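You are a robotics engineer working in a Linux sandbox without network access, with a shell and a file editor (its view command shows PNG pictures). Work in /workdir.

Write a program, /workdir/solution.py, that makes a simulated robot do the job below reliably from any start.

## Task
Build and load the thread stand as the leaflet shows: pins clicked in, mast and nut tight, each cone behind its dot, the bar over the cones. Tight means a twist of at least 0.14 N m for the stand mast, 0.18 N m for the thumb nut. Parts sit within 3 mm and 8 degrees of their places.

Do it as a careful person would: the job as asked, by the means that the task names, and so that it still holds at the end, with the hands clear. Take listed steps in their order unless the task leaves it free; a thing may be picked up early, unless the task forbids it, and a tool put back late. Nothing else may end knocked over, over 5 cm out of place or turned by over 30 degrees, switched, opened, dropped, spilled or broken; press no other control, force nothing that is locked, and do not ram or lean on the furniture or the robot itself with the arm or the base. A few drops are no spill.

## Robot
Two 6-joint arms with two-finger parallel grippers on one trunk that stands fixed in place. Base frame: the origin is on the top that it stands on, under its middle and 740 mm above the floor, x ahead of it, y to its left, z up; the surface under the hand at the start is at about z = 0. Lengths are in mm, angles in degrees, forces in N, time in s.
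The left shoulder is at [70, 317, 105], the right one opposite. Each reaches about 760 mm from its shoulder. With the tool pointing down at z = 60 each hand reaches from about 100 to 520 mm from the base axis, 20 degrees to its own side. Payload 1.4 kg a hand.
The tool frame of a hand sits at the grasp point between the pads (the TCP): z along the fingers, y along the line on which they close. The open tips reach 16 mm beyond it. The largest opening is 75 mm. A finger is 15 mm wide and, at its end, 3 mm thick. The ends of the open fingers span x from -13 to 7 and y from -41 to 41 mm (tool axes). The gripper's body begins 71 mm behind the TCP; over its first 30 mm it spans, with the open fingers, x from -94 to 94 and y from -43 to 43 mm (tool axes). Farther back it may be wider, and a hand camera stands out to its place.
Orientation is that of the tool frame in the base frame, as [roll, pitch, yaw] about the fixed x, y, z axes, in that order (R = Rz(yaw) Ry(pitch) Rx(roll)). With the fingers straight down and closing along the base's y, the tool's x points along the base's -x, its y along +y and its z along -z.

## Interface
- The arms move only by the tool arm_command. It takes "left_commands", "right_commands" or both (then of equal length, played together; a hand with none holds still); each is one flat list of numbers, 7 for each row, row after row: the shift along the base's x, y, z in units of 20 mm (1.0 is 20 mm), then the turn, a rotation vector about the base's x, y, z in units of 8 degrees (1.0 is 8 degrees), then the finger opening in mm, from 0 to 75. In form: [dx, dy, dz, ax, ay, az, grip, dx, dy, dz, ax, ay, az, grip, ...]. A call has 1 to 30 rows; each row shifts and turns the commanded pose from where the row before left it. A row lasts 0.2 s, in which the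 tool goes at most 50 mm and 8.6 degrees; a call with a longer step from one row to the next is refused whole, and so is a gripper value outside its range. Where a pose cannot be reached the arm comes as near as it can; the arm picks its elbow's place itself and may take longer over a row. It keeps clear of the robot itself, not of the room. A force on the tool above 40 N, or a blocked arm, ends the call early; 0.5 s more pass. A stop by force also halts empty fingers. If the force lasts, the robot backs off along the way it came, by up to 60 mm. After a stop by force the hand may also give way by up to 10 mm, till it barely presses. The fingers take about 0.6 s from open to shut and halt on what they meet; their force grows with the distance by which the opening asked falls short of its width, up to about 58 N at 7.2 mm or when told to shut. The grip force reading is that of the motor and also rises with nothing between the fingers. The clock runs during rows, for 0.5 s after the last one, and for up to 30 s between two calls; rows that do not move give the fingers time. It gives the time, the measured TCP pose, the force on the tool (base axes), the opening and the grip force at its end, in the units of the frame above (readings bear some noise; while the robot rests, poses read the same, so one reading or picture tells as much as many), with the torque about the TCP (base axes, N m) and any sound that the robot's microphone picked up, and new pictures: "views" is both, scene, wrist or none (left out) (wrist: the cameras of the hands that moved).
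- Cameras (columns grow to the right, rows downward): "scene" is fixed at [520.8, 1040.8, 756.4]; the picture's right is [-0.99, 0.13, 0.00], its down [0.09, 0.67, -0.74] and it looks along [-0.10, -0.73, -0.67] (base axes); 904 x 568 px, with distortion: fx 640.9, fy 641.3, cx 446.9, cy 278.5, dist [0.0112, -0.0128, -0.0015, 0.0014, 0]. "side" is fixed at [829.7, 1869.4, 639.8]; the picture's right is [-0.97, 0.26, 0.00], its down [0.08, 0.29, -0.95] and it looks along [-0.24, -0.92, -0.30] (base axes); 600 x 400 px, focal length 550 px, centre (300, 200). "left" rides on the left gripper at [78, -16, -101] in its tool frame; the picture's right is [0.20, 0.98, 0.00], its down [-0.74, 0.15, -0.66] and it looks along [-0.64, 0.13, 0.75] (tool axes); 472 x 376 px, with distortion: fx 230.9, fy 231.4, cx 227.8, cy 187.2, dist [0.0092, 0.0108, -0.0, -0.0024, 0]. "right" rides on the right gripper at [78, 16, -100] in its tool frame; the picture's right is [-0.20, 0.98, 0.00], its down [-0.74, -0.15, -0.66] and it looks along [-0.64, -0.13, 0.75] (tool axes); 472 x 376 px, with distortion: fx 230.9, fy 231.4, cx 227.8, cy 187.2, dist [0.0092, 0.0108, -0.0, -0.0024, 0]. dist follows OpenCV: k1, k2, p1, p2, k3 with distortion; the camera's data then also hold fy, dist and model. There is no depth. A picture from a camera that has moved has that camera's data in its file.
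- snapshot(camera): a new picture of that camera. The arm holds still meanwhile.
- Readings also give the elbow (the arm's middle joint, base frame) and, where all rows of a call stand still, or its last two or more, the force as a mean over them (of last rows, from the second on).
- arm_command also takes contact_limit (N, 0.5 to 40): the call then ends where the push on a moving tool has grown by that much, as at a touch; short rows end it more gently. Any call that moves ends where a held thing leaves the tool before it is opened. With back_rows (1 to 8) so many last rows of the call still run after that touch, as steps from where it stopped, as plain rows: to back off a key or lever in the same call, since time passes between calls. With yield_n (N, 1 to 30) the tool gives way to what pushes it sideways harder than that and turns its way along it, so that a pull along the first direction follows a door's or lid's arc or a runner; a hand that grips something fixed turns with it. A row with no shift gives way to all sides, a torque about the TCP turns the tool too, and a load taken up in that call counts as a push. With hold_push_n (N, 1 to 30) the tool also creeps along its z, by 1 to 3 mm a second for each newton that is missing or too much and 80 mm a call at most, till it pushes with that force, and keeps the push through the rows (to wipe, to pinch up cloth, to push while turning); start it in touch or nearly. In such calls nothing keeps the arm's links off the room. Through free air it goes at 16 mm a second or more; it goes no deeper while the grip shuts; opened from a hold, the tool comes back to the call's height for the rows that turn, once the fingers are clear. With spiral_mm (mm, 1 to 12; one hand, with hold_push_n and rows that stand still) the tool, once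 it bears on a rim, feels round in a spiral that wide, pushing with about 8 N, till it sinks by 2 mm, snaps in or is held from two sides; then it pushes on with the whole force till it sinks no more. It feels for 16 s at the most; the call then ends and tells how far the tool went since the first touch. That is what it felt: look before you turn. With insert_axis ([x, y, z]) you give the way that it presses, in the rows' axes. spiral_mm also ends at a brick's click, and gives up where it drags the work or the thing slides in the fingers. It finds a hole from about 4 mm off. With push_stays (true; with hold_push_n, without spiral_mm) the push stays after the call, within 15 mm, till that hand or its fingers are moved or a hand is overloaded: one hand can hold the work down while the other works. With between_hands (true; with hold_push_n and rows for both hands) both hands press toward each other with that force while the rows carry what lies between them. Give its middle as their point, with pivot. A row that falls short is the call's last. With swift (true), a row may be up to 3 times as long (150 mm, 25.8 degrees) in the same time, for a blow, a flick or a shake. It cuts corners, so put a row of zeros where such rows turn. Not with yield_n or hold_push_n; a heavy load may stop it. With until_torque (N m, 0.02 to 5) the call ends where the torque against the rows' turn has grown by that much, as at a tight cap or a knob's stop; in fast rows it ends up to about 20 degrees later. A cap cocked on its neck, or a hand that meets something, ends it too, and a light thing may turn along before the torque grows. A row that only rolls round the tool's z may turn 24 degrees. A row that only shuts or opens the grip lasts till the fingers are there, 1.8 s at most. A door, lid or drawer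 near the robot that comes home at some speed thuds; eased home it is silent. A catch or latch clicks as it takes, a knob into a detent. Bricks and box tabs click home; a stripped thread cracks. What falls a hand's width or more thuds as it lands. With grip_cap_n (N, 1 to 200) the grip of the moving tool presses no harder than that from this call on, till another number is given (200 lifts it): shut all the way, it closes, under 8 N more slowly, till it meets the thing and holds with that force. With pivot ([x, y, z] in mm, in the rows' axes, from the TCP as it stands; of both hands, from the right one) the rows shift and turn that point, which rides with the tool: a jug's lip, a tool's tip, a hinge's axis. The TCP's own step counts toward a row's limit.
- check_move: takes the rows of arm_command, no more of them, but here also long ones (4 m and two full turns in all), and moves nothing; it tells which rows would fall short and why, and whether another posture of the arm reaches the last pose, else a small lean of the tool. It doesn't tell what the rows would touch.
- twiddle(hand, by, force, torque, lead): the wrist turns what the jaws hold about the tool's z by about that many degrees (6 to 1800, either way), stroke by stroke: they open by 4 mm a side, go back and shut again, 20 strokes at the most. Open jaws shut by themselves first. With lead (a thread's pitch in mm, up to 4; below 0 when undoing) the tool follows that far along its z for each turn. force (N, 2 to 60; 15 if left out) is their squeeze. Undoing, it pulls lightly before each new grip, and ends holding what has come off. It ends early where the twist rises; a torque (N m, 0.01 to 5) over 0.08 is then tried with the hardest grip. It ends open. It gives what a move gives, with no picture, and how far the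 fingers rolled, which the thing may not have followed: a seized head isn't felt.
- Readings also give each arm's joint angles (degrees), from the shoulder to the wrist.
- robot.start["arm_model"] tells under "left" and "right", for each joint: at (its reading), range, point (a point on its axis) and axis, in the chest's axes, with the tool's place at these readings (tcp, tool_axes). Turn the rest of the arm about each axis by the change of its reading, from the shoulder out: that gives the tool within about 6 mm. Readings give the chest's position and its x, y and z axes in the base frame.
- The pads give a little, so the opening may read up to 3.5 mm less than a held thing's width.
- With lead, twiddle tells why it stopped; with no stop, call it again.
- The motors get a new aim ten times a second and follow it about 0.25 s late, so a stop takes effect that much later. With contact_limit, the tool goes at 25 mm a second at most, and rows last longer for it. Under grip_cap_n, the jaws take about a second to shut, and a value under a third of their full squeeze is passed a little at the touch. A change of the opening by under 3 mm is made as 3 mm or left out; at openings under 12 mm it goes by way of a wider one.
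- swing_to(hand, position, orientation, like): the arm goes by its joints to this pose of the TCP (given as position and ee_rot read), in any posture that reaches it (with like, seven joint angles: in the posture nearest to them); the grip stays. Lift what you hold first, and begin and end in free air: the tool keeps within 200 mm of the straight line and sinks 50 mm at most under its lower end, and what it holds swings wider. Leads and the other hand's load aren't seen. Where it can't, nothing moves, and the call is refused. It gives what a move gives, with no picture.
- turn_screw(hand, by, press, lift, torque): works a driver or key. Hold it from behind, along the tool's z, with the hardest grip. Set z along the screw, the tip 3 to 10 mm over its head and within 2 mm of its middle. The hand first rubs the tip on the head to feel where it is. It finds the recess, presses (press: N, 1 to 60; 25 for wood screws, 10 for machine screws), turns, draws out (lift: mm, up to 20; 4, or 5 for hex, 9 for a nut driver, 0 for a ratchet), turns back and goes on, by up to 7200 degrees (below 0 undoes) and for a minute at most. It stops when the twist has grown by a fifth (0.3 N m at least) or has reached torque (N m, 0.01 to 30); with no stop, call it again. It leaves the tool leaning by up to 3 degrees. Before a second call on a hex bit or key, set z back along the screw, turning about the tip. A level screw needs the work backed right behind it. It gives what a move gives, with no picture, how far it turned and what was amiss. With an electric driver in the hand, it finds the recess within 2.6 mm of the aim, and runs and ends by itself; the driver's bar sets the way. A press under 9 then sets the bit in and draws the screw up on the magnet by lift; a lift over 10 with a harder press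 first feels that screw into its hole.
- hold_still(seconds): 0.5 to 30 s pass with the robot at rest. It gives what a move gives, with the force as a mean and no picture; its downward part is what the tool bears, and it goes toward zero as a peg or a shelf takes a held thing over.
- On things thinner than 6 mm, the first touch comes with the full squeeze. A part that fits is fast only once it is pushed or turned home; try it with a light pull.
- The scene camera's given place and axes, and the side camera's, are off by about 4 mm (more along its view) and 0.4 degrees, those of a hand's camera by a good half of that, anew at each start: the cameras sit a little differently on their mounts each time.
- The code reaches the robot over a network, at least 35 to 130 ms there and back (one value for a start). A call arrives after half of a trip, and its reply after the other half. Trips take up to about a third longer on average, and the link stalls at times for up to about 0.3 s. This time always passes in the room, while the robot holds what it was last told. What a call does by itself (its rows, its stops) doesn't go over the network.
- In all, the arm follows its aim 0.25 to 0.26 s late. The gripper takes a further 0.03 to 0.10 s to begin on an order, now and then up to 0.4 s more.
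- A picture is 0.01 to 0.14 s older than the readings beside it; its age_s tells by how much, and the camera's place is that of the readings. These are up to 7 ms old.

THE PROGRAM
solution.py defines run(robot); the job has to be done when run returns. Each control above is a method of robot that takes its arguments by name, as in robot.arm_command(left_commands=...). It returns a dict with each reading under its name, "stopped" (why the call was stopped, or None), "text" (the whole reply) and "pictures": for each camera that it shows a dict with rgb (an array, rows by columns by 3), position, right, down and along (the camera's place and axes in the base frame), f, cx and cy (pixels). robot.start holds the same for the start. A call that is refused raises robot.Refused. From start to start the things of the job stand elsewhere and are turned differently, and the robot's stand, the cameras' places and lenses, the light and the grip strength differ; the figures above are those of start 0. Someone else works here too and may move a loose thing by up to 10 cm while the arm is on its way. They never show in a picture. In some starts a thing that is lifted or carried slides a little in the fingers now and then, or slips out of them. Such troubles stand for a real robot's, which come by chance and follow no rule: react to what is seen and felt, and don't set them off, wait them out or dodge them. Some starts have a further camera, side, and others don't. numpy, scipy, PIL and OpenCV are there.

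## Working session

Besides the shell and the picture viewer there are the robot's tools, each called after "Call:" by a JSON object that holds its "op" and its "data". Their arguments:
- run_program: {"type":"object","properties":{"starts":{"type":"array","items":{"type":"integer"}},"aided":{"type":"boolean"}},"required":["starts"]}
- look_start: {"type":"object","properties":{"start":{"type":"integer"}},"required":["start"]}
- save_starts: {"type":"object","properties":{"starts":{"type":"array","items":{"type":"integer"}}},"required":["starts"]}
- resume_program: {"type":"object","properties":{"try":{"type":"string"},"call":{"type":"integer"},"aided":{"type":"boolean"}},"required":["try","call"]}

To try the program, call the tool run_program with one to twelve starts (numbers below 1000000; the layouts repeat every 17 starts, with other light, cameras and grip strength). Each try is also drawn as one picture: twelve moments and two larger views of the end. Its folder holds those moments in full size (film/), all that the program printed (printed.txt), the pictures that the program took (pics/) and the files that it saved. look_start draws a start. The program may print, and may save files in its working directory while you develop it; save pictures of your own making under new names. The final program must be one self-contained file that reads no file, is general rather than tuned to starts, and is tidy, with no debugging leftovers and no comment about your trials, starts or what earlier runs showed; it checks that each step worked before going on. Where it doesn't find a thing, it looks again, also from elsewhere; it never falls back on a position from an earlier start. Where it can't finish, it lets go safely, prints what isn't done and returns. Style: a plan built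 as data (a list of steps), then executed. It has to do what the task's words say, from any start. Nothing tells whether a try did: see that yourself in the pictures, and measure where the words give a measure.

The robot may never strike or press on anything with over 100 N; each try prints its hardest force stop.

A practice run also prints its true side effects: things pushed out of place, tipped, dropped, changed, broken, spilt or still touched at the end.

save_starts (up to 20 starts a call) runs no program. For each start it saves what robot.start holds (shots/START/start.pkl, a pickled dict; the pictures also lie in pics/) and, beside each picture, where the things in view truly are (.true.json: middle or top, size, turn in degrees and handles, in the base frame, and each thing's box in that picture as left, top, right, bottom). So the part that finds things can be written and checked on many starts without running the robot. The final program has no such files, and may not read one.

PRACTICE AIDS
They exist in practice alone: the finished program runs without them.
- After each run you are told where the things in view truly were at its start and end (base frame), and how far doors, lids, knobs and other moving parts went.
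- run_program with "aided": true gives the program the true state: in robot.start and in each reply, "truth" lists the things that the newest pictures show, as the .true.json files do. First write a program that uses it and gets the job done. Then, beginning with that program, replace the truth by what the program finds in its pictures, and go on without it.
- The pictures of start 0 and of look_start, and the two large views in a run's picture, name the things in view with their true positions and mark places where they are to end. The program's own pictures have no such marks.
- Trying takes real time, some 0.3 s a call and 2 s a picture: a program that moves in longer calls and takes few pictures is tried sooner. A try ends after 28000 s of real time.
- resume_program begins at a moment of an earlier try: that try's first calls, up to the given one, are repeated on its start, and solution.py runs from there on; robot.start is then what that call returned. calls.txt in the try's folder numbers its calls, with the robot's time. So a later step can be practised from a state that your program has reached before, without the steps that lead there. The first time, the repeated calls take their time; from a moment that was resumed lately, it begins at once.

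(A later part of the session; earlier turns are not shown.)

```bash
cd /workdir && cat dev/src/65_survey.py dev/src/70_grasp.py dev/src/80_hands.py
```

```text
# ---------------------------------------------------------------- surveying the table

ABOVE_ALL = 205.0
TABLE_GRID = np.array([(x, y, 0.0) for x in range(60, 800, 40) for y in range(-680, 700, 40)])


class Surveyor(Mover):
    """Finds the things at the start, and again when one is not where it was."""

    def missing(self):
        wanted = [("plate", None), ("rack", None), *LOOSE]
        for thing in self.things:
            if (thing.kind, thing.colour) in wanted:
                wanted.remove((thing.kind, thing.colour))
        return wanted

    def take_stock(self, views):
        """Add all that the views show; big things first, as they hide or resemble small ones."""
        if not self.plate:
            self.plate = self.discover(views, "plate")
            if not self.plate:
                return
            self.add_leaflet(views)
        self.rack = self.rack or self.discover(views, "rack", riders=IN_RACK)
        for kind, colour in dict.fromkeys(self.missing()):
            while (kind, colour) in self.missing() and self.rack and self.discover(views, kind, colour):
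                pass
        order, votes = Search(views, []).dots(self.plate.pose())
        if not self.dots and votes.min() >= 10:
            self.dots, self.plate.shape = order, plate_shape(order)

    def add_leaflet(self, views):
        """The leaflet stands on its easel behind the plate."""
        easel = self.add("easel", self.table, pose(), spread())
        leaflet = self.add("leaflet", easel, LEAFLET_ON_EASEL, spread(1, 1, 0.5, 0.1))
        fits, saved = [], self.belief.save()
        for y in (-55, -115, 5):
            easel.put(self.table, self.plate.value @ pose((250, y, 0)), spread(25, yaw=4))
            count, share = self.trial(views, [leaflet], 0.45, 100)
            fits.append((count * share ** 3, self.belief.save()))
            self.belief.restore(saved)
        self.belief.restore(max(fits, key=lambda entry: entry[0])[1])

    def overlook(self, arms, points, worth, floor=0.0):
        """Look at some points with the hand's camera that can see them best."""
        arm, q = self.vantage(arms, points, worth, floor)
        if arm:
            with contextlib.suppress(Blocked):
                self.travel(arm, q, floor=floor)
        return self.look((arm or arms[0]).side)

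    def open_ground(self):
        """Points of the table within reach, and not behind the plate's back edge."""
        points = TABLE_GRID[np.any([norm(TABLE_GRID - arm_base(s)) < 740 for s in SIGN], 0)]
        if self.plate:
            points = points[carry(inv(self.plate.pose()), points)[:, 0] < BACK_OF_TABLE - 40]
        for easel in self.all("easel"):
            points = points[easel.shape.distance(carry(inv(easel.pose()), points)) > 10]
        return points

    def survey(self):
        arms = list(self.arms.values())
        views = [self.view("scene", self.robot.start["pictures"]["scene"])]
        for arm in arms:
            self.rise(arm)
        views.append(self.look("scene"))
        self.take_stock(views)
        points = self.open_ground()
        worth = np.ones(len(points))
        for k in range(12):
            if k < len(arms) and self.plate:
                marks = self.plate.at([(x, y, 10) for x in (-60, 60) for y in (-170, -60, 60, 170)])
                views.append(self.overlook([arms[k]], marks, np.ones(len(marks)), ABOVE_ALL))
            elif self.missing() or not self.dots:
                views.append(self.overlook(arms, points, worth, ABOVE_ALL))
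            else:
                return
            worth *= 1 - 0.8 * sight(views[-1].pose(), points)
            self.take_stock(views)
        if self.missing() or not self.dots:
            raise Trouble(f"could not find: {[kind for kind, _ in self.missing()] or 'the dots'}")

    def review(self):
        """See by the scene's camera whether all stands where it stood, and follow what has moved."""
        view = self.look("scene")
        for thing in self.things:
            count, share = view.support.get(thing, (0, 0))
            if thing.parent is self.table and count >= 15 and share < 0.4:
                before = thing.at()  # DBG
                self.locate([view], thing, 130)
                note("REVIEW", thing.name, count, share, before, thing.at())  # DBG
        return view

    def seek(self, thing, guesses=()):
        """Find a thing that is not where it was, looking from elsewhere if need be. Guesses are
        places off the table's top where it may be."""
        arms = [arm for arm in self.arms.values() if not arm.held]
        self.lost, points = thing, self.open_ground()
        worth = 0.02 + np.exp(-(norm(points[:, :2] - thing.at()[:2]) / 140) ** 2)
        views = [self.review(), self.look(self.busy.side)]
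        for attempt in range(7):
            if self.recognise(views, thing, guesses) or self.locate(views, thing, 160 + 100 * attempt):
                note("FOUND", thing.name, attempt, thing.pose())  # DBG
                self.lost = None
                return
            views.append(self.overlook(arms, points, worth, ABOVE_ALL))
            worth *= 1 - 0.7 * sight(views[-1].pose(), points)
        raise Trouble(f"the {thing.name} is nowhere to be found")

    def recognise(self, views, thing, guesses):
        saved = self.belief.save()
        for guess in guesses:
            thing.put(guess.parent, guess.value.copy(), spread(1, 4, 1, 20 * bool(thing.shape.slabs)))
            count, share = self.trial(views, [thing], leeway=60)
            if count >= 25 and share > 0.7:
                return True
            self.belief.restore(saved)
        return False


# ---------------------------------------------------------------- choosing how to hold things

@dataclass(frozen=True)
class Grip:
    """How a kind of thing is held."""
    height: float  # of the TCP above the thing's foot
    width: float  # of the thing between the pads
    squeeze: float
    lean: float  # the preferred angle between the fingers and the thing's axis
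    setback: float = 0.0  # how far the TCP stays short of that axis
    spins: tuple = tuple(range(0, 360, 10))  # directions, in the thing's frame, to reach along
    drawback: float = 0.0  # how far the hand draws back as it lifts

    @property
    def wide(self):
        return self.width + 26

    @property
    def loose(self):
        return self.width + 16

    def tool(self, spin, lean):
        """The tool's pose in the thing's frame."""
        return tool_pose(self.height * UP - self.setback * towards(spin), spin, lean)


GRIPS = {"mast": Grip(134, 24, 40, 25), "pin": Grip(60, 12, 60, 15),
         "holder": Grip(26, 31, 30, 15), "cone": Grip(82, 44, 25, 20),
         "bar": Grip(20, 22, 60, 35, 8, (90, 270)), "nut": Grip(21, 29, 34, 35, 6),
         "cushion": Grip(27.5, 38, 25, 40, 6)}
# Grips that bring in what lies too near or too far for those above.
FETCHING_GRIPS = {"bar": replace(GRIPS["bar"], setback=70),
                  "cushion": Grip(31, 38, 15, 55, 15, drawback=15),
                  "holder": Grip(31, 31, 20, 55, 12, drawback=15),
                  "cone": Grip(82, 44, 25, 55, 10, drawback=15)}
LEANS = np.arange(5, 56, 5.0)
LIFT = 32.0


@dataclass
class Reach:
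    """One way for an arm to have a thing in hand at some place."""
    merit: float
    arm: Arm = None
    grip: Grip = None
    gap: float = 0.0  # of the open fingers
    place: Fixed = None  # where the thing is, or is to go
    lean: float = 0.0
    spin: float = 0.0
    standoff: np.ndarray = None  # from where the open hand comes, or whither it leaves

    def tool(self, thing, spin=None):
        return thing.pose() @ self.grip.tool(self.spin if spin is None else spin, self.lean)


NO_REACH = Reach(-99.0, grip=GRIPS["pin"])


def ease(q):
    """A penalty, zero or less, for postures near the arm's limits or with a much bent wrist."""
    q = np.nan_to_num(q)
    return -(0.8 * (12 - joint_margin(q)).clip(0) + 0.25 * (40 - q[..., 2]).clip(0)
             + 0.05 * np.abs(q[..., 4] - 90) + 0.02 * np.abs(q[..., 5]))


def comfort(space, poses):
    """The merit of poses of the tool, by their room and their posture; -99 where impossible."""
    q = space.arm.angles_for(poses)
    room = space.clearance(q)
    return np.where(room < 3, -99, 3 * (room - 9).clip(None, 0) + 0.5 * room.clip(9, 22) + ease(q))


def reaches(world, arm, thing, grip, gap, place, rise, sweep):
    """For each lean, the best reach at a thing at a place with the fingers open by gap. The thing
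    comes or leaves straight up by rise, and is turned by sweep to either side."""
    T = place.pose()
    space = Space(world, arm, gap, alone=True, work=(thing, T))
    options = list(itertools.product(LEANS, grip.spins))
    tools = np.array([T @ grip.tool(spin, lean) for lean, spin in options])
    merit, back = np.full(len(options), 99.0), np.cross(UP, tools[:, :3, 1])

    def worth(poses):
        out, live = np.full(len(poses), -99.0), merit > -20
        if live.any():
            out[live] = comfort(space, poses[live])
        return out

    def moved(by):
        out = tools.copy()
        out[:, :3, 3] += by
        return out

    for turn in {0, sweep, -sweep, sweep / 2, -sweep / 2}:
        merit = np.minimum(merit, worth(T @ pose(yaw=turn) @ inv(T) @ tools))
    for part in (1, 0.5):
        merit = np.minimum(merit, worth(moved(part * (rise * UP + grip.drawback * back))) + 3)
    top = max(carry(T, piece)[:, 2].max() for piece in thing.shape.hulls)
    ways = [np.outer(top + 40 - tools[:, 2, 3], UP), back * (grip.width / 2 + 45) + 25 * UP]
    exits = [np.min([worth(moved(part * way)) + 4 * part for part in (1, 0.7, 0.35)], 0) - 2 * k
             for k, way in enumerate(ways)]
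    merit = np.minimum(merit, np.max(exits, 0))
    best = dict.fromkeys(LEANS, NO_REACH)
    for k, (lean, spin) in enumerate(options):
        if merit[k] > best[lean].merit:
            best[lean] = Reach(merit[k], arm, grip, gap, place, lean, spin,
                               ways[np.argmax(exits, 0)[k]][k])
    return list(best.values())


def takes(world, thing, grip, place):
    """The reaches, by arm and lean, for taking a thing that stands at a place."""
    return [reach for arm in world.arms.values()
            for reach in reaches(world, arm, thing, grip, grip.wide, place, LIFT, 0)]


def puts(world, thing, grip, places, rise=LIFT, sweep=0):
    """The reaches, by arm and lean, for putting a thing at the best of some places."""
    found = [[reach for arm in world.arms.values()
              for reach in reaches(world, arm, thing, grip, grip.loose, place, rise, sweep)]
             for place in places]
    return [best_reach(rivals) for rivals in zip(*found)]


@dataclass
class Carry:
    """A thing with a take and a put by the same arm at the same lean."""
    thing: Thing
    take: Reach
    put: Reach

    @property
    def merit(self):
        merits = self.take.merit, self.put.merit
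        return min(merits) + 0.2 * max(merits) - 0.12 * abs(self.put.lean - self.put.grip.lean)


def best_carry(thing, take_reaches, put_reaches):
    return max((Carry(thing, *pair) for pair in zip(take_reaches, put_reaches)), key=lambda c: c.merit)


def free_spots(world, thing, arms):
    """Places on the bare table within reach of some arms, well away from everything else."""
    balls = thing.shape.balls()
    for _ in range(3000):
        T = world.table.pose() @ pose(world.rng.uniform((170, -400, 0), (600, 400, 0)),
                                      yaw=world.rng.uniform(0, 180))
        points = carry(T, balls[:, :3])
        if (points[:, 0].min() > 135 and all(norm(T[:3, 3] - arm_base(a.side)) < 600 for a in arms)
                and all(other.shape.distance(carry(inv(other.pose()), points)).min() > 35
                        for other in world.things if other is not thing)):
            yield Fixed(world.table, T)


def best_reach(options):
    return max(options, key=lambda reach: reach.merit)


def relay(world, thing, put_reaches):
    """The best way in two carries by a spot on the table: its merit and the first carry."""
    usual, best = GRIPS[thing.kind], (-99.0, None)
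    first_takes = takes(world, thing, usual, thing)
    if thing.kind in FETCHING_GRIPS and best_reach(first_takes).merit < 0:
        first_takes = max(first_takes, takes(world, thing, FETCHING_GRIPS[thing.kind], thing),
                          key=lambda options: best_reach(options).merit)
    take, put = best_reach(first_takes), best_reach(put_reaches)
    if min(take.merit, put.merit) < -50:
        return best
    for spot in itertools.islice(free_spots(world, thing, (take.arm, put.arm)), 30):
        second = best_carry(thing, takes(world, thing, usual, spot), put_reaches)
        if second.merit > best[0]:
            first = best_carry(thing, first_takes, puts(world, thing, take.grip, [spot]))
            best = max(best, (min(first.merit, second.merit), first), key=lambda entry: entry[0])
        if best[0] > min(5, take.merit - 2, put.merit - 2):
            break
    return best


# ---------------------------------------------------------------- taking and putting

# Where to try next when a part has come down on the rim of its guide: ahead of the hand, which its
# camera judges worst, and to its left.
PROBES = [(0, 0), (-1.5, 0), (1.5, 0), (0, 0), (-3, 0), (3, 0), (0, 1.6), (0, -1.6), (-1.8, 1.6),
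          (1.8, -1.6), (1.8, 1.6), (-1.8, -1.6), (-4.5, 0), (4.5, 0)]


class Handler(Surveyor):
    """Takes things, brings them to their places by sight and by touch, and lets them go."""

    def grasp(self, thing, reach):
        arm = reach.arm

        def goal(part=0.0):
            return shifted(reach.tool(thing), part * reach.standoff)

        if not self.other(arm).parked:
            self.make_way(self.other(arm), arm, arm.angles_for(goal(1))[0])
        self.travel(arm, arm.angles_for(goal(1))[0], reach.gap)
        self.expect(arm, thing)
        self.settle(arm, goal(1), 5, 8)
        self.steer(arm, goal(0.35))
        self.expect(arm, thing)
        self.steer(arm, goal())
        self.expect(arm, thing, 0.3)
        self.settle(arm, goal(), 2, 2.2)
        self.close_on(reach, thing, reach.grip.squeeze)
        thing.hand_over(arm.tool)
        arm.held, arm.spin = thing, reach.spin
        self.belief.loosen(thing.index, spread(1, 0.3, 1, bool(thing.shape.slabs)))
        self.centre_in_hand(arm)

    def take(self, thing, reach):
        arm = reach.arm
        self.grasp(thing, reach)
        T = arm.tool.pose()
        self.steer(arm, shifted(T, LIFT * UP + reach.grip.drawback * np.cross(UP, T[:3, 1])), push=0)
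        arm.doubt += 2
        self.check_hold(arm)

    def expect(self, arm, thing, needed=0.45):
        """Make sure that the hand's camera shows a thing where it is believed to be."""
        count, share = self.look(arm.side).support.get(thing, (0, 0))
        if count >= 10 and share < needed * thing.plainness:
            raise Astray(thing)

    def close_on(self, reach, thing, squeeze):
        arm = reach.arm
        self.set_grip(arm, 0, grip_cap_n=squeeze)
        note("closed", thing.name, arm.gap, inv(thing.pose()) @ arm.tool.pose())  # DBG
        if not -6 < arm.gap - reach.grip.width < 5:
            raise Astray(thing)

    def check_hold(self, arm):
        """Look whether the thing is still in the hand and where, and the plate still in its place."""
        thing = arm.held
        if arm.gap < GRIPS[thing.kind].width - 8:
            raise Slipped(thing)
        self.belief.loosen(thing.index, spread(z=0.5))
        view = self.look(arm.side)
        note("inhand", inv(thing.value), arm.gap, "%d/%.2f" % view.support.get(thing))  # DBG
        count, share = view.support.get(self.plate, (0, 0))
        if count >= 60 and share < 0.35 * self.plate.plainness:
            raise Astray(self.plate)

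    def holding_at(self, reach, height=0.0, aside=(0, 0, 0)):
        """The tool's pose that has the held thing at some height over its place."""
        arm = reach.arm
        T = reach.place.pose() @ pose(height * UP + aside, yaw=reach.spin - arm.spin)
        return T @ inv(arm.held.value)

    def offset(self, reach):
        """Where the held thing's foot is, seen from its place."""
        return carry(inv(reach.place.pose()), reach.arm.held.at())

    def bring(self, reach, height):
        arm = reach.arm
        self.travel(arm, arm.angles_for(self.holding_at(reach, height))[0])
        self.check_hold(arm)

    def second_opinion(self, reach):
        """Let the other hand's camera see how the held thing stands to its place."""
        arm, thing = reach.arm, reach.arm.held
        self.belief.loosen(thing.index, spread(1.5, 3, 2.5))
        self.centre_in_hand(arm)
        points = np.vstack([thing.at(), reach.place.pose()[:3, 3]])
        self.overlook([self.other(arm)], points, np.ones(2))
        self.busy = arm
        self.check_hold(arm)

    def enter(self, reach, mouth):
        """Lower the held thing into the mouth of its guide, feeling for it if need be."""
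        arm, thing = reach.arm, reach.arm.held
        self.steer(arm, self.holding_at(reach, mouth + 8))
        self.check_hold(arm)
        for ahead, left in PROBES:
            aside = ahead * towards(reach.spin) + left * towards(reach.spin + 90)
            for _ in range(4):
                self.alight(arm, self.holding_at(reach, mouth + 4.5, aside))
                if norm((self.offset(reach) - aside)[:2]) < 1.1:
                    break
            before = self.offset(reach)  # DBG
            here, below = arm.angles_for(np.array([self.holding_at(reach, z, aside)
                                                   for z in (self.offset(reach)[2], mouth - 8)]))
            self.proceed(arm, arm.aim + np.outer(np.linspace(0.2, 1, 5), below - here))
            felt = self.offset(reach)  # DBG
            self.check_hold(arm)
            depth = mouth - self.offset(reach)[2]
            R = rot(-UP * reach.spin * DEG)  # DBG
            note("probe", thing.kind, (ahead, left), R @ before - mouth * UP, R @ felt - mouth * UP, R @ self.offset(reach) - mouth * UP, arm.force[2])  # DBG
            if depth > 2.4:
                return
            if depth < -2:
                thing.value = thing.value @ pose(depth * UP)
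            self.steer(arm, self.holding_at(reach, mouth + 7), push=0)
        raise Trouble(f"the {thing.name} did not find its way in")

    def lower(self, reach):
        """Go on down, in short steps, till the held thing bears on something."""
        height = self.offset(reach)[2]
        for _ in range(12):
            goal = max(height - 12, -2)
            self.steer(reach.arm, self.holding_at(reach, goal), 8, push=0)
            before, height = height, self.offset(reach)[2]
            note("lower", self.offset(reach), reach.arm.force)  # DBG
            if height < 1.5 or height > (before + goal) / 2:
                return

    def settle_in(self, reach, height, sigma):
        """From now on the held thing counts as standing at its place."""
        arm, place = reach.arm, reach.place
        arm.held.put(place.parent, place.value @ pose(height * UP), sigma)
        arm.held, arm.doubt = None, arm.doubt + 2

    def let_go(self, reach):
        arm = reach.arm
        if arm.grip == 0:
            self.relax(arm)
            self.set_grip(arm, reach.grip.loose)
        arm.refuge = shifted(arm.tool.pose(), reach.standoff)
        self.steer(arm, arm.refuge)

    def set_down(self, reach, mouth=0.0):
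        """Put the held thing on the table, or into a socket that is so deep."""
        self.bring(reach, mouth + 25)
        if mouth:
            self.enter(reach, mouth)
        self.lower(reach)
        self.settle_in(reach, 0, spread(3, 0.1, 0.03, 2))
        self.let_go(reach)
        self.look(reach.arm.side)

    def drop_gently(self, arm):
        """Lower the held thing till it touches whatever is below, and open the hand."""
        for height in np.arange(arm.held.at()[2], -5, -20.0):
            if self.play(arm, self.line(arm, shifted(arm.tool.pose(), -min(height + 5, 20) * UP)),
                         contact_limit=12):
                break
        arm.held.hand_over(self.table)
        arm.held, arm.refuge = None, None
        self.back_off(arm)

    def back_off(self, arm):
        """Stop pressing, open an empty hand and go back to free air."""
        self.relax(arm)
        if not arm.held and arm.grip < arm.gap - 2:
            self.set_grip(arm, arm.gap + 20)
        with contextlib.suppress(Trouble):
            self.steer(arm, shifted(arm.tool.pose(), 40 * UP) if arm.refuge is None else arm.refuge)
```

```bash
cd /workdir && cat dev/src/85_fasten.py dev/src/90_plan.py
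```

```text
# ---------------------------------------------------------------- fastening

TIGHT = {"mast": 0.14, "nut": 0.18}  # N m
TWIST_MARGIN = 0.08
# Points on the edges of the shut fingers, from their tip back.
PUSHER = np.array([(0, 0, 17.0)] + [(x, side * y, z) for z, far, y in
                                    ((17, -5, 3), (11, -10.5, 4), (5, -16, 5), (-1, -21.5, 6), (-7, -27, 7))
                                    for x in (5, far) for side in (-1, 1)])


class Builder(Handler):
    """Fastens the parts that are in their places."""

    def arc(self, reach, thing, start, end, **options):
        """Turn the hand about a thing's axis from one spin to another."""
        spins = np.linspace(start, end, 2 + int(abs(end - start) / 5))[1:]
        poses = np.array([reach.tool(thing, spin) for spin in spins])
        self.follow(reach.arm, reach.arm.angles_for(poses), **options)

    def stroke_ends(self, reach, thing):
        """The spins between which the hand can turn freely about a thing."""
        space = Space(self, reach.arm, reach.gap, work=(thing, thing.pose()))
        ends = []
        for sense in (1, -1):
            spins = reach.spin + sense * np.arange(0, 61, 5)
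            merit = comfort(space, np.array([reach.tool(thing, spin) for spin in spins]))
            free = np.cumprod(merit[1:] >= min(0, reach.merit - 2)).sum()
            ends.append(spins[max(free, 3)])
        return ends

    def screw(self, reach, thing, seat):
        """Turn a part clockwise, stroke by stroke, till two strokes in a row end against its seat.
        The squeeze is such that the pads slip before the thread comes to harm."""
        arm, grip, spin = reach.arm, reach.grip, reach.spin
        first, last = self.stroke_ends(reach, thing)
        idle, tight, squeeze = [], 0, grip.squeeze
        for stroke in range(45):
            push = 2 * (stroke < 3)
            self.arc(reach, thing, spin, last, pace=16 if tight or push else 28, push=push)
            twist = arm.torque[2] - np.median(idle or [0.1])
            note("stroke", spin, last, twist, arm.torque[2], arm.force, thing.value[:3, 3])  # DBG
            tight = tight + 1 if twist > TIGHT[thing.kind] + TWIST_MARGIN else 0
            if not tight and twist > 0.15:
                squeeze += 5
            if push or twist > 0.1:
                self.relax(arm)
            self.set_grip(arm, grip.loose)
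            spin = reach.spin if tight == 2 else min(last + 30, first) if tight else first
            self.arc(reach, thing, last, spin, pace=38)
            idle.append(-arm.torque[2])
            self.belief.loosen(thing.index, spread(z=0.5))
            self.expect(arm, thing, 0.3)
            if tight == 2:
                if thing.value[2, 3] > seat + 2.5:
                    raise Trouble(f"the {thing.name} binds above its seat")
                return
            self.settle(arm, reach.tool(thing, spin), 2, 1.5)
            self.close_on(reach, thing, squeeze)
        raise Trouble(f"the {thing.name} does not get tight")

    def centre(self, reach):
        """Set a part that has some play down again till it stands in the middle of its place."""
        for allowed in np.linspace(0.9, 2, 8):
            self.check_hold(reach.arm)
            note("centre", self.offset(reach))  # DBG
            if norm(self.offset(reach)[:2]) < allowed:
                return
            self.steer(reach.arm, self.holding_at(reach, 9))
            self.alight(reach.arm, self.holding_at(reach, 4))
            self.lower(reach)

    def skew(self, bar):
        """By how much the bar is turned from the row of the cones."""
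        return wrap(bearing((inv(self.plate.pose()) @ bar.pose())[:3, 0]), 180)

    def shove(self, bar, turn):
        """The arm and the tool's poses with which shut fingers best turn the bar on the mast."""
        best, T = (-99.0, None, None), bar.pose()
        turns = np.linspace(-4 * np.sign(turn), turn, 3 + int(abs(turn) / 5))
        for arm in self.arms.values():
            spaces = [Space(self, arm, 0, alone=True, work=(bar, T @ pose(yaw=turns[k] + 5 * np.sign(turn))))
                      for k in (0, -1)]
            for end, lean in itertools.product((-125, -95, 95, 125), (20, 30, 40)):
                side = np.sign(end * turn)
                poses = []
                for P in (T @ pose(yaw=angle) for angle in turns):
                    tip = carry(P, (side * 11, end, -7))
                    heading = bearing(tip - arm_base(arm.side))
                    tool = tool_pose((0, 0, 0), heading, lean)
                    finger = carry(tool, PUSHER)
                    finger = finger[finger[:, 2] < finger[:, 2].min() + 17]
                    out = side * P[:3, 0]
                    poses.append(shifted(tool, tip - finger[0] - out * ((finger - finger[0]) @ out).min()))
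                poses = np.array([shifted(poses[0], 35 * UP), *poses, shifted(poses[-1], 35 * UP)])
                merit = min(comfort(spaces[0], poses[:2]).min(), comfort(spaces[1], poses[-2:]).min(),
                            ease(arm.angles_for(poses)).min() + 6) + 0.03 * abs(end) \
                    + 4 * (unit(poses[-2, :3, 2] * [1, 1, 0]) @ -out)
                best = max(best, (merit, arm, poses), key=lambda entry: entry[0])
        note("shove", turn, best[0], best[1].side, best[2][1], best[2][-2])  # DBG
        if best[0] < -30:
            raise Trouble("no arm can turn the bar")
        return best[1:]

    def swivel(self, bar):
        """Push the bar round till it lies over the cones."""
        for allowed in np.linspace(1.5, 4, 7):
            self.look("scene")
            skew = self.skew(bar)
            note("skew", skew, bar.value)  # DBG
            if abs(skew) < allowed:
                return
            turn = -skew * (0.92 if abs(skew) > 15 else 1)
            arm, poses = self.shove(bar, turn)
            self.travel(arm, arm.angles_for(poses[0])[0], 0)
            self.look(arm.side)
            self.steer(arm, poses[1])
            self.follow(arm, arm.angles_for(poses[2:-1]), 4)
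            bar.value = bar.value @ pose(yaw=turn)
            self.belief.loosen(bar.index, spread(0.2, 0, 0.5, 4))
            self.steer(arm, poses[-3])
            self.steer(arm, shifted(arm.tool.pose(), 35 * UP))
            self.look(arm.side)
        raise Trouble("the bar does not stay over the cones")

    def click(self, reach):
        """Press a part down harder and harder till it clicks home."""
        arm, rest = reach.arm, reach.arm.aim
        for _ in range(12):
            if "snap" in self.sounds or arm.force[2] > 30:
                break
            self.proceed(arm, arm.aim + np.outer((0.5, 1), arm.give(arm.q, 3)))
            note("click", arm.force, self.offset(reach))  # DBG
        self.play(arm, rows_along(arm.side, arm.aim, [rest], 20))
        if "snap" not in self.sounds:
            raise Trouble(f"the {arm.held.name} did not click")


# ---------------------------------------------------------------- the plan

@dataclass(frozen=True)
class Step:
    """A part and its place on the plate."""
    kind: str
    foot: tuple  # in the plate's frame
    mouth: float  # how far above its place the part meets what guides it there
    fastening: str = None
    dot: int = None  # the dot whose colour the part has to have

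    def __str__(self):
        return f"the {self.kind} at {self.foot[1]:.0f} mm along the row"


PIN_FOOT, FLANGE = 16.0, 4.0
PIN_TOP, BAR_FOOT = PIN_FOOT + PIN_LENGTH, BOSS_TOP + MAST_SHOULDER
PLAN = [
    Step("mast", (ROW_X, 0, BOSS_TOP), STUD_TOP - BOSS_TOP, "screw"),
    *(Step("pin", (ROW_X, y, PIN_FOOT), BOSS_TOP - PIN_FOOT, "click") for y in STATIONS),
    *(Step("holder", (ROW_X, y, BOSS_TOP), PIN_TOP - BOSS_TOP) for y in STATIONS),
    *(Step("cone", (ROW_X, STATIONS[k], BOSS_TOP + FLANGE), PIN_TOP - BOSS_TOP - FLANGE, "centre", k)
      for k in (1, 2, 0, 3)),
    Step("bar", (ROW_X, 0, BAR_FOOT), MAST_LENGTH - MAST_SHOULDER, "swivel"),
    Step("nut", (ROW_X, 0, BAR_FOOT + 10), MAST_LENGTH - MAST_SHOULDER - 10, "screw"),
    Step("cushion", (RING_X, 0, PLATE_TOP), 7.2),
]
HOVER = 16.0  # how far above that mouth a part is brought
ATTEMPTS = 8


class Job(Builder):
    """Carries out the plan."""

    def __init__(self, robot):
        super().__init__(robot)
        self.carry, self.source = None, None  # the carry under way, and where its thing came from
        self.fastened, self.done = set(), set()  # steps before and after their inspection

    def part_at(self, step):
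        """The part that is believed to be at a step's place, if any."""
        return next((t for t in self.things if t.kind == step.kind and t.parent is self.plate
                     and norm(t.value[:2, 3] - step.foot[:2]) < 15), None)

    def seat_reaches(self, step, thing):
        if thing.parent is self.plate:
            yaws = [bearing(thing.value[:3, 0])]
        else:
            yaws = range(0, 180, 15) if step.fastening == "swivel" else [0]
        places = [Fixed(self.plate, self.plate.pose() @ pose(step.foot, yaw=yaw)) for yaw in yaws]
        return puts(self, thing, GRIPS[step.kind], places, step.mouth + HOVER,
                    30 * (step.fastening == "screw"))

    def choose(self, step, later):
        """The carry for a step that leaves the best ones for the later steps of its kind; if none
        is good, the first carry of a relay."""
        colour = None if step.dot is None else self.dots[step.dot]
        parts = [t for t in self.all(step.kind, colour) if t.parent is not self.plate]
        steps = [step] + [s for s in later if (s.kind, s.dot) == (step.kind, step.dot)]
        seats = [self.seat_reaches(s, parts[0]) for s in steps]
        carries = [[best_carry(part, reach, seat) for seat in seats] for part, reach in
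                   ((part, takes(self, part, GRIPS[step.kind], part)) for part in parts)]
        order = max(itertools.permutations(carries, min(len(parts), len(steps))),
                    key=lambda rows: sum(np.clip(row[k].merit, -8, 9) for k, row in enumerate(rows)))
        best = order[0][0]
        merit = best.merit
        if merit < 0 and best.thing.parent is self.table:
            merit, best = max((merit + 3, best), relay(self, best.thing, seats[0]),
                              key=lambda entry: entry[0])
        if merit < -25:
            raise Trouble(f"no arm can bring the {step.kind} to its place")
        return best

    def pick_up(self, step, later):
        self.review()
        self.carry = carry = self.choose(step, later)
        self.source = Fixed(carry.thing.parent, carry.thing.pose())
        note("CARRY", carry.thing.name, carry.merit, carry.take.arm.side, carry.take.lean, carry.take.spin, carry.put.spin, carry.put.place.pose())  # DBG
        self.take(carry.thing, carry.take)

    def take_anew(self, step, thing):
        """Grasp a part that is at its place but not yet fastened there."""
        reach = best_reach(self.seat_reaches(step, thing))
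        if reach.merit < -25:
            raise Trouble(f"no arm can get at the {thing.name}")
        self.carry, self.source = Carry(thing, reach, reach), reach.place
        note("ANEW", thing.name, reach.merit, thing.value)  # DBG
        self.grasp(thing, reach)

    def fasten(self, step, reach, thing):
        self.sounds = ""
        self.lower(reach)
        if step.fastening == "click":
            self.click(reach)
        if step.fastening == "centre":
            self.centre(reach)
        height = self.offset(reach)[2] if step.fastening == "screw" else 0
        play = 1.2 if step.fastening == "centre" else 0.4
        self.settle_in(reach, height, spread(play, 1.5, 0.5, 3 * bool(thing.shape.slabs)))
        if step.fastening == "screw":
            self.screw(reach, thing, step.foot[2])
        self.fastened.add(step)
        self.let_go(reach)

    def inspect(self, step, thing):
        """Make sure by sight that a part sits at its place."""
        view = self.look(self.busy.side)
        for _ in range(3):
            self.reconsider(view, thing, spread(z=10), 0.12)
            count, share = view.support[thing]
            note("MOUNTED", thing.name, thing.value, count, share)  # DBG
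            if count >= 15 and share > 0.55 * thing.plainness:
                break
            view = self.overlook(list(self.arms.values()), thing.at([thing.shape.height * UP]), [1.0])
        else:
            raise Astray(thing)
        if norm(thing.value[:3, 3] - step.foot) > 2.7:
            self.fastened.discard(step)
            raise Trouble(f"the {thing.name} does not sit right")

    def perform(self, step, later):
        """Do a step, or what is left of it."""
        while step not in self.fastened or not self.part_at(step):
            self.fastened.discard(step)
            if self.part_at(step):
                self.take_anew(step, self.part_at(step))
            else:
                if self.carry and self.carry.put.arm.held:
                    self.second_opinion(self.carry.put)
                else:
                    self.pick_up(step, later)
                if self.carry.put.place.parent is self.table:
                    self.set_down(self.carry.put)
                    continue
                self.bring(self.carry.put, step.mouth + HOVER)
                self.enter(self.carry.put, step.mouth)
            self.fasten(step, self.carry.put, self.carry.thing)
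        self.inspect(step, self.part_at(step))
        if step.fastening == "swivel":
            self.swivel(self.part_at(step))
        self.done.add(step)

    def recover(self, trouble):
        """Get the hand into free air, and find what has gone astray."""
        note("TROUBLE", trouble)  # DBG
        arm = self.busy
        if isinstance(trouble, Slipped):
            trouble.thing.hand_over(self.table)
            arm.held, self.lost = None, trouble.thing
        self.back_off(arm)
        if isinstance(trouble, Astray):
            self.lost = self.rack if trouble.thing.parent is self.rack else trouble.thing
        if self.lost:
            thing, before = self.lost, self.lost.at()
            ends = (self.source, self.carry.put.place) if self.carry and self.carry.thing is thing else ()
            self.seek(thing, [place for place in ends if place.parent is not self.table])
            if isinstance(trouble, Astray) and norm(thing.at() - before) < 4:
                trouble.thing.plainness *= 0.6

    def achieve(self, step, later):
        trouble = None
        for _ in range(ATTEMPTS):
            try:
                if trouble:
                    self.recover(trouble)
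                return self.perform(step, later)
            except Trouble as new:
                trouble = new
        raise trouble

    def audit(self, plan):
        """Look the finished stand over; if the nut has dragged the bar along, both are to do again."""
        bar, = self.all("bar")
        self.belief.loosen(bar.index, spread(yaw=5))
        self.look("scene")
        holes = bar.at([(0, y, 0) for y in STATIONS])
        self.overlook(list(self.arms.values()), holes, np.ones(len(holes)))
        note("AUDIT", self.skew(bar))  # DBG
        if abs(self.skew(bar)) > 6:
            self.done -= {step for step in plan if step.kind in ("bar", "nut")}
            self.fastened -= {step for step in plan if step.kind == "nut"}

    def stand_back(self):
        """Give back what a hand still holds, and draw both hands away."""
        for arm in self.arms.values():
            with contextlib.suppress(Trouble):
                if arm.held:
                    self.back_off(arm)
                    self.set_down(replace(self.carry.take, place=self.source),
                                  (RACK_TOP - RACK_FLOOR) * (self.source.parent is self.rack))
            with contextlib.suppress(Trouble):
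                if arm.held:
                    self.drop_gently(arm)
                if arm.refuge is not None:
                    self.back_off(arm)
                self.make_way(arm, self.other(arm), self.other(arm).q)

    def execute(self, plan):
        try:
            self.survey()
            for _ in range(3):
                pending = [step for step in plan if step not in self.done]
                for k, step in enumerate(pending):
                    checkpoint(self)  # DBG
                    self.achieve(step, pending[k + 1:])
                self.audit(plan)
                if self.done == set(plan):
                    break
        except Trouble as trouble:
            note("GIVING UP", trouble)  # DBG
            print(f"Giving up: {trouble}.")
        finally:
            self.stand_back()
            undone = [str(step) for step in plan if step not in self.done]
            print("Not done: " + "; ".join(undone) if undone else "The thread stand is built and loaded.")


def run(robot):
    Job(robot).execute(PLAN)
```

```bash
cd /workdir && ls runs | tail -20 && cat dev/log.py && cat dev/build.py && cat dev/rp.py && cat dev/tw.py && cat tmp/e12.py && cat tmp/t35.py && cat dev/ov.py
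```

```text
015_start1
016_start1
017_start1
018_start1
019_start2
019_start3
019_start4
019_start5
020_start0
020_start10
020_start11
020_start12
020_start13
020_start14
020_start4
020_start5
020_start6
020_start7
020_start8
020_start9


import pickle, time, io, base64, zlib
np.set_printoptions(precision=2,suppress=True,linewidth=200)
LOG=None
def fmt(a):
    if isinstance(a,View): return ' '.join(f'{t.kind[:3]}{n}/{s:.1f}' for t,(n,s) in a.support.items() if n>12)
    if isinstance(a,float): return '%.2f'%a
    if isinstance(a,np.ndarray) and a.shape==(4,4): return 'P'+fmt(a[:3,3])+fmt(rotvec(a[:3,:3])/DEG)
    if isinstance(a,np.ndarray): return '['+' '.join('%.2f'%x for x in a.ravel())+']'
    return str(a)
def note(*a):
    if LOG is None: return
    LOG.txt.write(f'#{LOG.n} t{LOG.t:.0f} '+' '.join(map(fmt,a))+'\n');LOG.txt.flush()
    if isinstance(a[0],str) and a[0]=='look' and LOG.w is not None:
        pickle.dump((LOG.n,a[1],a[2].pose(),[(t.kind,t.colour,t.pose()) for t in LOG.w.things]),LOG.bel);LOG.bel.flush()
class Log:
    def __init__(s,robot,n=0):
        global LOG;LOG=s
        s.r=robot;s.start=robot.start;s.Refused=robot.Refused;s.f=open('log.pkl','wb');s.n=n;s.t=0;s.w=None
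        s.txt=open('notes.txt','w');s.bel=open('belief.pkl','wb')
        pickle.dump(('start',{},robot.start,n),s.f)
    def __getattr__(s,name):
        def f(**k):
            r=getattr(s.r,name)(**k);s.n+=1;s.t=r.get('t',s.t);s.last=r
            pickle.dump((name,k,r,s.n),s.f);s.f.flush()
            extra=[l for l in r.get('text','').split('\n') if l.strip() and not re.match(r'(t:|left_|right_|chest|(left|right) joints allow)',l)]
            if name!='snapshot' and (r.get('stopped') or extra): note('  REPLY',name,r.get('stopped'),extra)
            return r
        return f
class _P(pickle.Pickler):
    def persistent_id(s,o):
        if isinstance(o,type) and globals().get(o.__name__) is o and o.__name__!='Rotation': return o.__name__
        if o is LOG: return 'LOG'
class _U(pickle.Unpickler):
    def persistent_load(s,n): return globals()[n]
def checkpoint(w,**extra):
    w.__dict__.pop("survey",None)
    b=io.BytesIO();_P(b).dump((w,extra));open(f'cp{LOG.n}.txt','w').write(base64.b64encode(zlib.compress(b.getvalue())).decode());note('CHECKPOINT',LOG.n)
def restore(robot):
    Log(robot,STATE_N);w,extra=_U(io.BytesIO(zlib.decompress(base64.b64decode(STATE)))).load();LOG.w=w
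    for t in w.things:
        t.shape=cone_shape(t.colour) if t.kind=='cone' else plate_shape(w.dots) if t.kind=='plate' else SHAPES[t.kind]
    return w,extra
def status(w,arm,tag=''):
    T,P,A=[x[0] for x in forward(arm.side,arm.q)];tau=np.cross(A,T[:3,3]-P)@arm.force/1000+A@arm.torque
    rel=inv(w.plate.pose())@arm.held.pose() if arm.held else inv(w.plate.pose())@arm.tool.pose()
    note(tag,'foot',rel[:3,3],'axis',rel[:2,2]/DEG,'lag',arm.aim-arm.q,'F',arm.force,'T',arm.torque,'gap',arm.gap,'plate',w.plate.at()[:2],bearing(w.plate.pose()[:3,0]))
"""build.py [experiment.py [checkpoint file]] | final"""
import glob,sys,re
src=''.join(open(f).read() for f in sorted(glob.glob('/workdir/dev/src/*.py')))
log=open('/workdir/dev/log.py').read()
open('/workdir/dev/sol.py','w').write(src+log)
if sys.argv[1:]==['final']:
    open('/workdir/solution.py','w').write(''.join(l for l in src.splitlines(True) if not l.rstrip().endswith('# DBG')).rstrip()+'\n')
elif len(sys.argv)>1:
    state=''
    if len(sys.argv)>2: state=f"STATE_N={re.search(r'cp(\d+)',sys.argv[2])[1]}\nSTATE='{open(sys.argv[2]).read()}'\n"
    open('/workdir/solution.py','w').write(src+log+open(sys.argv[1]).read()+state)
import sys;sys.path.insert(0,'/workdir/dev')
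from vt import *
class R: pass
def world_of(L,cls=World):
    r=R();r.start=L[0][2];return cls(r)
def feed(w,e):
    if 'left_position' in e[2]:
        for a in w.arms.values(): a.read(e[2])
def tonepic(v):
    pal=np.array([(128,95,65),(110,110,110),(255,255,255),(0,0,0),(130,200,180),(255,100,170),(230,200,0),(0,160,0),(200,0,0),(0,0,220)],np.uint8)
    im=pal[v.tones()];im[v.hidden()>0]//=2;im[v.hidden()>0,2]+=90;return im
def aims(L):
    """yield (i, side, aim q, read q, joint torque) from a log, tracking the commanded pose"""
    w=world_of(L);C={s:forward(s,w.arms[s].q)[0][0] for s in SIGN}
    for i,e in enumerate(L[1:],1):
        if 'left_position' not in e[2]: continue
        feed(w,e)
        for s in SIGN:
            rows=e[1].get(s+'_commands')
            if rows is None: continue
            for r in np.reshape(rows,(-1,7)): C[s]=pose(C[s][:3,3]+20*r[:3],rot(r[3:6]*8*DEG)@C[s][:3,:3])
            a=w.arms[s];T,P,A=[x[0] for x in forward(s,a.q)]
            tau=np.cross(A,T[:3,3]-P)@a.force/1000+A@a.torque
            if e[2]['stopped'] or 'out of reach' in e[2]['text']: C[s]=T;continue
            yield i,s,inverse(s,C[s])[0],a.q,tau
import sol as _sol
def load_cp(path):
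    import base64,zlib,io
    _sol.LOG=None
    return _sol._U(io.BytesIO(zlib.decompress(base64.b64decode(open(path).read())))).load()
def aims2(L,cp):
    w,_=load_cp(cp);C={s:forward(s,w.arms[s].aim)[0][0] for s in SIGN}
    for i,e in enumerate(L[1:],1):
        if 'left_position' not in e[2]: continue
        feed(w,e)
        for s in SIGN:
            rows=e[1].get(s+'_commands')
            if rows is None: continue
            for r in np.reshape(rows,(-1,7)): C[s]=pose(C[s][:3,3]+20*r[:3],rot(r[3:6]*8*DEG)@C[s][:3,:3])
            a=w.arms[s];T,P,A=[x[0] for x in forward(s,a.q)]
            yield i,s,inverse(s,C[s])[0],a.q,np.cross(A,T[:3,3]-P)@a.force/1000+A@a.torque
from rp import *
def layout(n,cls=Mover):
    r=R();r.start=pickle.load(open(f'/workdir/shots/{n}/start.pkl','rb'));w=cls(r)
    V=[w.view('scene',r.start['pictures']['scene'])];v=V[0]
    w.plate=pl=w.discover(V,'plate')
    TR=truth(n)
    for o in TR:
        k=KIND.get(o['name'])
        if k in (None,'pin','mast'): continue
        col=None
        if k=='cone':
            col=max([c for c in THREAD_COLOURS if not w.all('cone',c)],key=lambda c:sum(v.lookup(v.tones(),v.project(np.array([*o['centre'][:2],z])))==TONES.index(c) for z in range(10,100,5)))
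        w.add(k,w.table,pose((*o['centre'][:2],0),yaw=o['yaw']-90),spread(.3,.05,.02,.3),col)
    m=[o for o in TR if o['name']=='stand mast'][0];ps=[o for o in TR if o['name']=='spool pin']
    d=np.mean([o['centre'][:2] for o in ps],0)-m['centre'][:2]
    w.rack=w.add('rack',w.table,pose((*m['centre'][:2],0),yaw=bearing(d)-90)@pose((0,-RACK_MAST,0)),spread(.7,.05,.02,.5))
    for r,val,s in IN_RACK: w.add(r,w.rack,val,s)
    ea=w.add('easel',w.table,pl.pose()@pose((250,-55,0)),spread(25,0,0,4));lf=w.add('leaflet',ea,LEAFLET_ON_EASEL,spread(1,1,.5,.1))
    w.trial(V,[lf],.45,100)
    return w
import traceback
def run(robot):
    if 'STATE' in globals():
        w,x=restore(robot);w.survey=lambda:None
    else:
        r=Log(robot);w=r.w=Job(r)
    try: w.execute(PLAN)
    except Exception as e:
        note('FAIL',traceback.format_exc());print('FAIL',repr(e))
import sys;sys.path.insert(0,'/workdir/dev')
from rp import *
import glob
for d in sorted(glob.glob('runs/0[012]*_start*')):
    try: L=readlog(d)
    except Exception: continue
    if not L: continue
    seen=set()
    for e in L[1:]:
        if e[0]!='arm_command' or "robot's body" not in e[2].get('text',''): continue
        s='left' if 'left_commands' in e[1] else 'right'
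        q=np.delete(e[2][s+'_joint angles'],2);key=tuple((q/3).round())
        if key in seen: continue
        seen.add(key)
        T,P,A=forward(s,q);H=hand_balls(s,e[2][s+'_finger_gap']);H[:,:3]=carry(T[0],H[:,:3]);Lk=link_balls(P,A,s)[0]
        a=np.vstack([H,Lk[:3]]);out=''
        for name,b in (('pole',POLE_BALLS),('own',np.vstack([Lk[-10:],foot_balls(s)]))):
            aa=a if name=='pole' else H
            D=cdist(aa[:,:3],b[:,:3])-aa[:,3:]-b[:,3];i,j=np.unravel_index(D.argmin(),D.shape)
            out+=f' {name} {D.min():.0f} ball{i-len(H)} {aa[i].round()} vs {b[j].round()}'
        print(d[5:],e[3],s[0],q.round(),out)
"""ov.py RUN cams a b [cols scale] : pictures with the believed outlines"""
from rp import *
d=sys.argv[1];L=readlog(d);B=[]
with open(d+'/belief.pkl','rb') as f:
    while True:
        try: B.append(pickle.load(f))
        except EOFError: break
a,b=int(sys.argv[3]),int(sys.argv[4]);cols=int(sys.argv[5]) if len(sys.argv)>5 else 3;sc=float(sys.argv[6]) if len(sys.argv)>6 else 1.2
crop=eval(sys.argv[7]) if len(sys.argv)>7 else None
ims=[]
for n,c,T,things in B:
    if c not in sys.argv[2].split(',') or not a<=n<=b: continue
    p=[e for e in L if e[3]==n][-1][2]['pictures'][c];bl=Belief();v=View(p,Frame(bl,None,T,spread()),POLE_BALLS[:1]);v.raw=p['rgb']
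    G=[Thing(bl,k,None,P,spread(),col) for k,col,P in things if k!='easel']
    im=draw(v,G,sc)
    if crop: x0,y0,x1,y1=[int(x*sc) for x in crop];im=im[y0:y1,x0:x1]
    ims.append(lab(im,f'{n}{c[0]}'))
mont(ims,'/workdir/tmp/m.png',cols)
```

```bash
cd /workdir && cat dev/tr.sh dev/nt.sh; dev/tr.sh 020 14 | cut -c1-200
```

```text
#!/bin/bash
# tr.sh RUN [n]: troubles per start
for d in $(ls -d /workdir/runs/$1_start* | sort -V); do echo "== $(basename $d) probes: $(grep ' probe ' $d/notes.txt | awk '{print substr($4,1,3)}' | uniq -c | awk '{printf "%s%s ",$2,$1}') $(grep AUDIT $d/notes.txt | cut -d' ' -f3-)"; grep -e TROUBLE -e FOUND -e SLID -e REPLY -e ANEW -e FAIL -e GIVING $d/notes.txt | grep -v "\['heard: snap'\]" | sed -e 's/approached as far as the arm can: //' -e 's/  REPLY arm_command//' | cut -c1-150 | head -${2:-8}; done
#!/bin/bash
# nt.sh RUN START a b [width] [grep -v pattern]
awk -v a=$3 -v b=$4 '{n=substr($1,2)+0} n>=a&&n<=b' /workdir/runs/$1_start$2/notes.txt | grep -v -e "${6:-XXXX}" -e 'stops so far: 1.\]$' | cut -c1-${5:-150}
== 020_start0 probes: mas1 pin4 hol4 con4  
#325 t512 TROUBLE the green cone is not where it was
#329 t514 FOUND green cone 0 P[179.24 -29.55 0.00][0.00 -0.00 -0.01]
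#481 t711  None ["left hand out of reach, row 15 (row 15: the arm would meet the robot's body; short by 3.0 mm and 1.0 degrees)"]
#481 t711 TROUBLE the left arm fell short (out of reach)
#487 t717  None ["left hand out of reach, row 2 (row 2: the arm would meet the robot's body; short by 5.0 mm and 0.0 degrees)"]
#487 t717 TROUBLE the left arm fell short (out of reach)
#493 t722  None ["left hand out of reach, row 2 (row 2: the arm would meet the robot's body; short by 5.0 mm and 0.0 degrees)"]
#493 t722 TROUBLE the left arm fell short (out of reach)
#499 t726  None ["left hand out of reach, row 2 (row 2: the arm would meet the robot's body; short by 5.0 mm and 0.0 degrees)"]
#499 t726 TROUBLE the left arm fell short (out of reach)
#505 t731  None ["left hand out of reach, row 2 (row 2: the arm would meet the robot's body; short by 10.0 mm and 1.0 degrees)"]
#505 t731 TROUBLE the left arm fell short (out of reach)
#511 t735  None ["left hand out of reach, row 2 (row 2: the arm would meet the robot's body; short by 4.0 mm and 0.0 degrees)"]
#511 t735 TROUBLE the left arm fell short (out of reach)
== 020_start4 probes: mas1 pin5 hol4 con4 bar1 nut1 cus1  AUDIT 0.45
#191 t306  stopped in row 2 (right hand): the arm was blocked; the commanded pose is now the measured one ['stops so far: 1', 'stopped in row 2 (right
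#191 t306 TROUBLE the right arm fell short (stopped in row 2 (right hand): the arm was blocked; the commanded pose is now the measured one)
#192 t307  None ['stops so far: 1']
#193 t309  None ['stops so far: 1']
#194 t312  None ['stops so far: 1']
#197 t314  None ['stops so far: 1']
#199 t316  None ['stops so far: 1']
#201 t318  None ['stops so far: 1']
#202 t320  None ['stops so far: 1']
#203 t322  None ['stops so far: 1']
#204 t323  None ['stops so far: 1']
#205 t325  None ['stops so far: 1']
#207 t326  None ['stops so far: 1']
#208 t327  None ['stops so far: 1']
== 020_start5 probes: mas1 pin4 hol4 con4 bar1 nut1 cus1  AUDIT 6.60
AUDIT 3.55
#489 t701  stopped in row 9 (right hand): the held thing left the tool; the commanded pose is now the measured one ['stopped in row 9 (right hand): th
#489 t701 TROUBLE the bar has slipped out of the fingers
#493 t703 FOUND bar 0 P[327.56 -263.12 0.01][-0.00 -0.00 33.73]
#523 t745  stopped in row 5 (right hand): the held thing left the tool; the commanded pose is now the measured one ['stopped in row 5 (right hand): th
#523 t745 TROUBLE the bar has slipped out of the fingers
#527 t747 FOUND bar 0 P[200.30 -95.58 -0.03][0.01 -0.00 10.54]
#806 t1215 TROUBLE the bar does not stay over the cones
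#858 t1268 ANEW nut 6.27 P[18.11 -0.30 204.69][-0.86 0.14 0.00]
#936 t1440  stopped in row 19 (right hand): the held thing left the tool; the commanded pose is now the measured one ['stopped in row 19 (right hand):
#936 t1440 TROUBLE the right arm fell short (stopped in row 19 (right hand): the held thing left the tool; the commanded pose is now the measured one)
#938 t1445 ANEW nut 6.29 P[18.10 -0.16 204.74][0.07 -0.11 0.00]
== 020_start6 probes: mas1 pin4 hol4 con4 bar2 nut2 cus1  AUDIT 0.65
== 020_start7 probes: mas1 pin4 hol4 con4 bar1 nut2 cus1  AUDIT 0.31
== 020_start8 probes: mas2 pin8 hol4 con1  
#440 t596  stopped in row 11 (right hand): the held thing left the tool; the commanded pose is now the measured one ['stopped in row 11 (right hand): 
#440 t596 TROUBLE the red cone has slipped out of the fingers
#458 t620 TROUBLE the red cone is nowhere to be found
#476 t644 TROUBLE the red cone is nowhere to be found
#495 t671 TROUBLE the red cone is nowhere to be found
#513 t692 TROUBLE the red cone is nowhere to be found
#532 t718 TROUBLE the red cone is nowhere to be found
#550 t742 TROUBLE the red cone is nowhere to be found
#568 t766 GIVING UP the red cone is nowhere to be found
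== 020_start9 probes: mas1 pin4 hol4 con4 bar1 nut1 cus1  AUDIT 1.70
#289 t459 TROUBLE the right arm cannot reach along its line
#324 t514 SLID holder 0.86 0.96 P[-0.02 -0.10 -0.61][-0.40 0.10 0.00]
#413 t629  stopped in row 4 (right hand): the held thing left the tool; the commanded pose is now the measured one ['stopped in row 4 (right hand): th
#413 t629 TROUBLE the red cone has slipped out of the fingers
#418 t633 FOUND red cone 0 P[540.01 -492.20 0.04][-0.00 0.00 -0.08]
#463 t690 SLID yellow cone 0.60 0.84 P[-0.02 -0.04 -0.85][-0.12 -0.21 -0.01]
#571 t827 SLID nut 0.82 0.91 P[0.11 0.22 -0.06][-0.05 0.08 0.00]
== 020_start10 probes: mas1 pin5 hol4 con4 bar1 nut11 cus1  AUDIT -0.31
#208 t324 SLID pin 0.88 0.96 P[0.06 0.02 6.13][-0.06 0.02 0.00]
#290 t425 TROUBLE there is no clear way for the right arm
#296 t447 TROUBLE there is no clear way for the right arm
#508 t725  None ["right hand out of reach, row 18 (row 18: the arm would meet the robot's body; short by 3.0 mm and 1.0 degrees)"]
#508 t725 TROUBLE the right arm fell short (out of reach)
#590 t821 SLID nut 0.78 0.94 P[0.74 0.09 -0.13][0.07 0.70 -0.00]
== 020_start11 probes:  
#27 t82 GIVING UP could not find: ['rack', 'holder', 'holder', 'holder', 'holder', 'cone', 'cone', 'cone', 'cone', 'bar', 'nut', 'cushion']
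== 020_start12 probes:  
#27 t64 GIVING UP could not find: ['holder']
== 020_start13 probes: mas1 pin5 hol4 con4 bar1 nut1 cus3  AUDIT 0.26
#529 t776  stopped in row 5 (right hand): the held thing left the tool; the commanded pose is now the measured one ['stopped in row 5 (right hand): th
#529 t776 TROUBLE the bar has slipped out of the fingers
#533 t778 FOUND bar 0 P[214.75 -35.45 -0.02][-0.00 0.00 -1.33]
#742 t1190  stopped in row 20 (right hand): the held thing left the tool; the commanded pose is now the measured one ['stopped in row 20 (right hand):
#742 t1190 TROUBLE the right arm fell short (stopped in row 20 (right hand): the held thing left the tool; the commanded pose is now the measured one)
#744 t1197 ANEW nut 6.29 P[18.29 0.36 204.64][-0.76 -0.08 0.00]
== 020_start14 probes: mas1 pin6 hol2  
#20 t35 SLID mast 0.76 0.83 P[0.06 0.09 -2.04][0.02 0.01 -0.01]
#176 t300 TROUBLE there is no clear way for the right arm
#181 t315 SLID pin 0.80 1.00 P[0.21 0.43 4.04][-0.46 0.00 0.00]
#215 t376 SLID pin 0.86 0.94 P[-0.04 -0.01 0.62][-0.07 0.08 0.01]
#276 t457 SLID holder 0.13 0.98 P[4.86 6.03 6.96][0.59 -0.35 0.07]
#298 t486  None ["right hand out of reach, row 5 (row 5: the arm would meet the robot's body; short by 6.0 mm and 0.0 degrees)"]
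#298 t486 TROUBLE the right arm fell short (out of reach)
#304 t493  None ["right hand out of reach, row 6 (row 6: the arm would meet the robot's body; short by 6.0 mm and 0.0 degrees)"]
#304 t493 TROUBLE the right arm fell short (out of reach)
#310 t500  None ["right hand out of reach, row 5 (row 5: the arm would meet the robot's body; short by 7.0 mm and 0.0 degrees)"]
#310 t500 TROUBLE the right arm fell short (out of reach)
#316 t507  None ["right hand out of reach, row 6 (row 6: the arm would meet the robot's body; short by 8.0 mm and 0.0 degrees)"]
#316 t507 TROUBLE the right arm fell short (out of reach)
#322 t514  None ["right hand out of reach, row 6 (row 6: the arm would meet the robot's body; short by 8.0 mm and 0.0 degrees)"]
```

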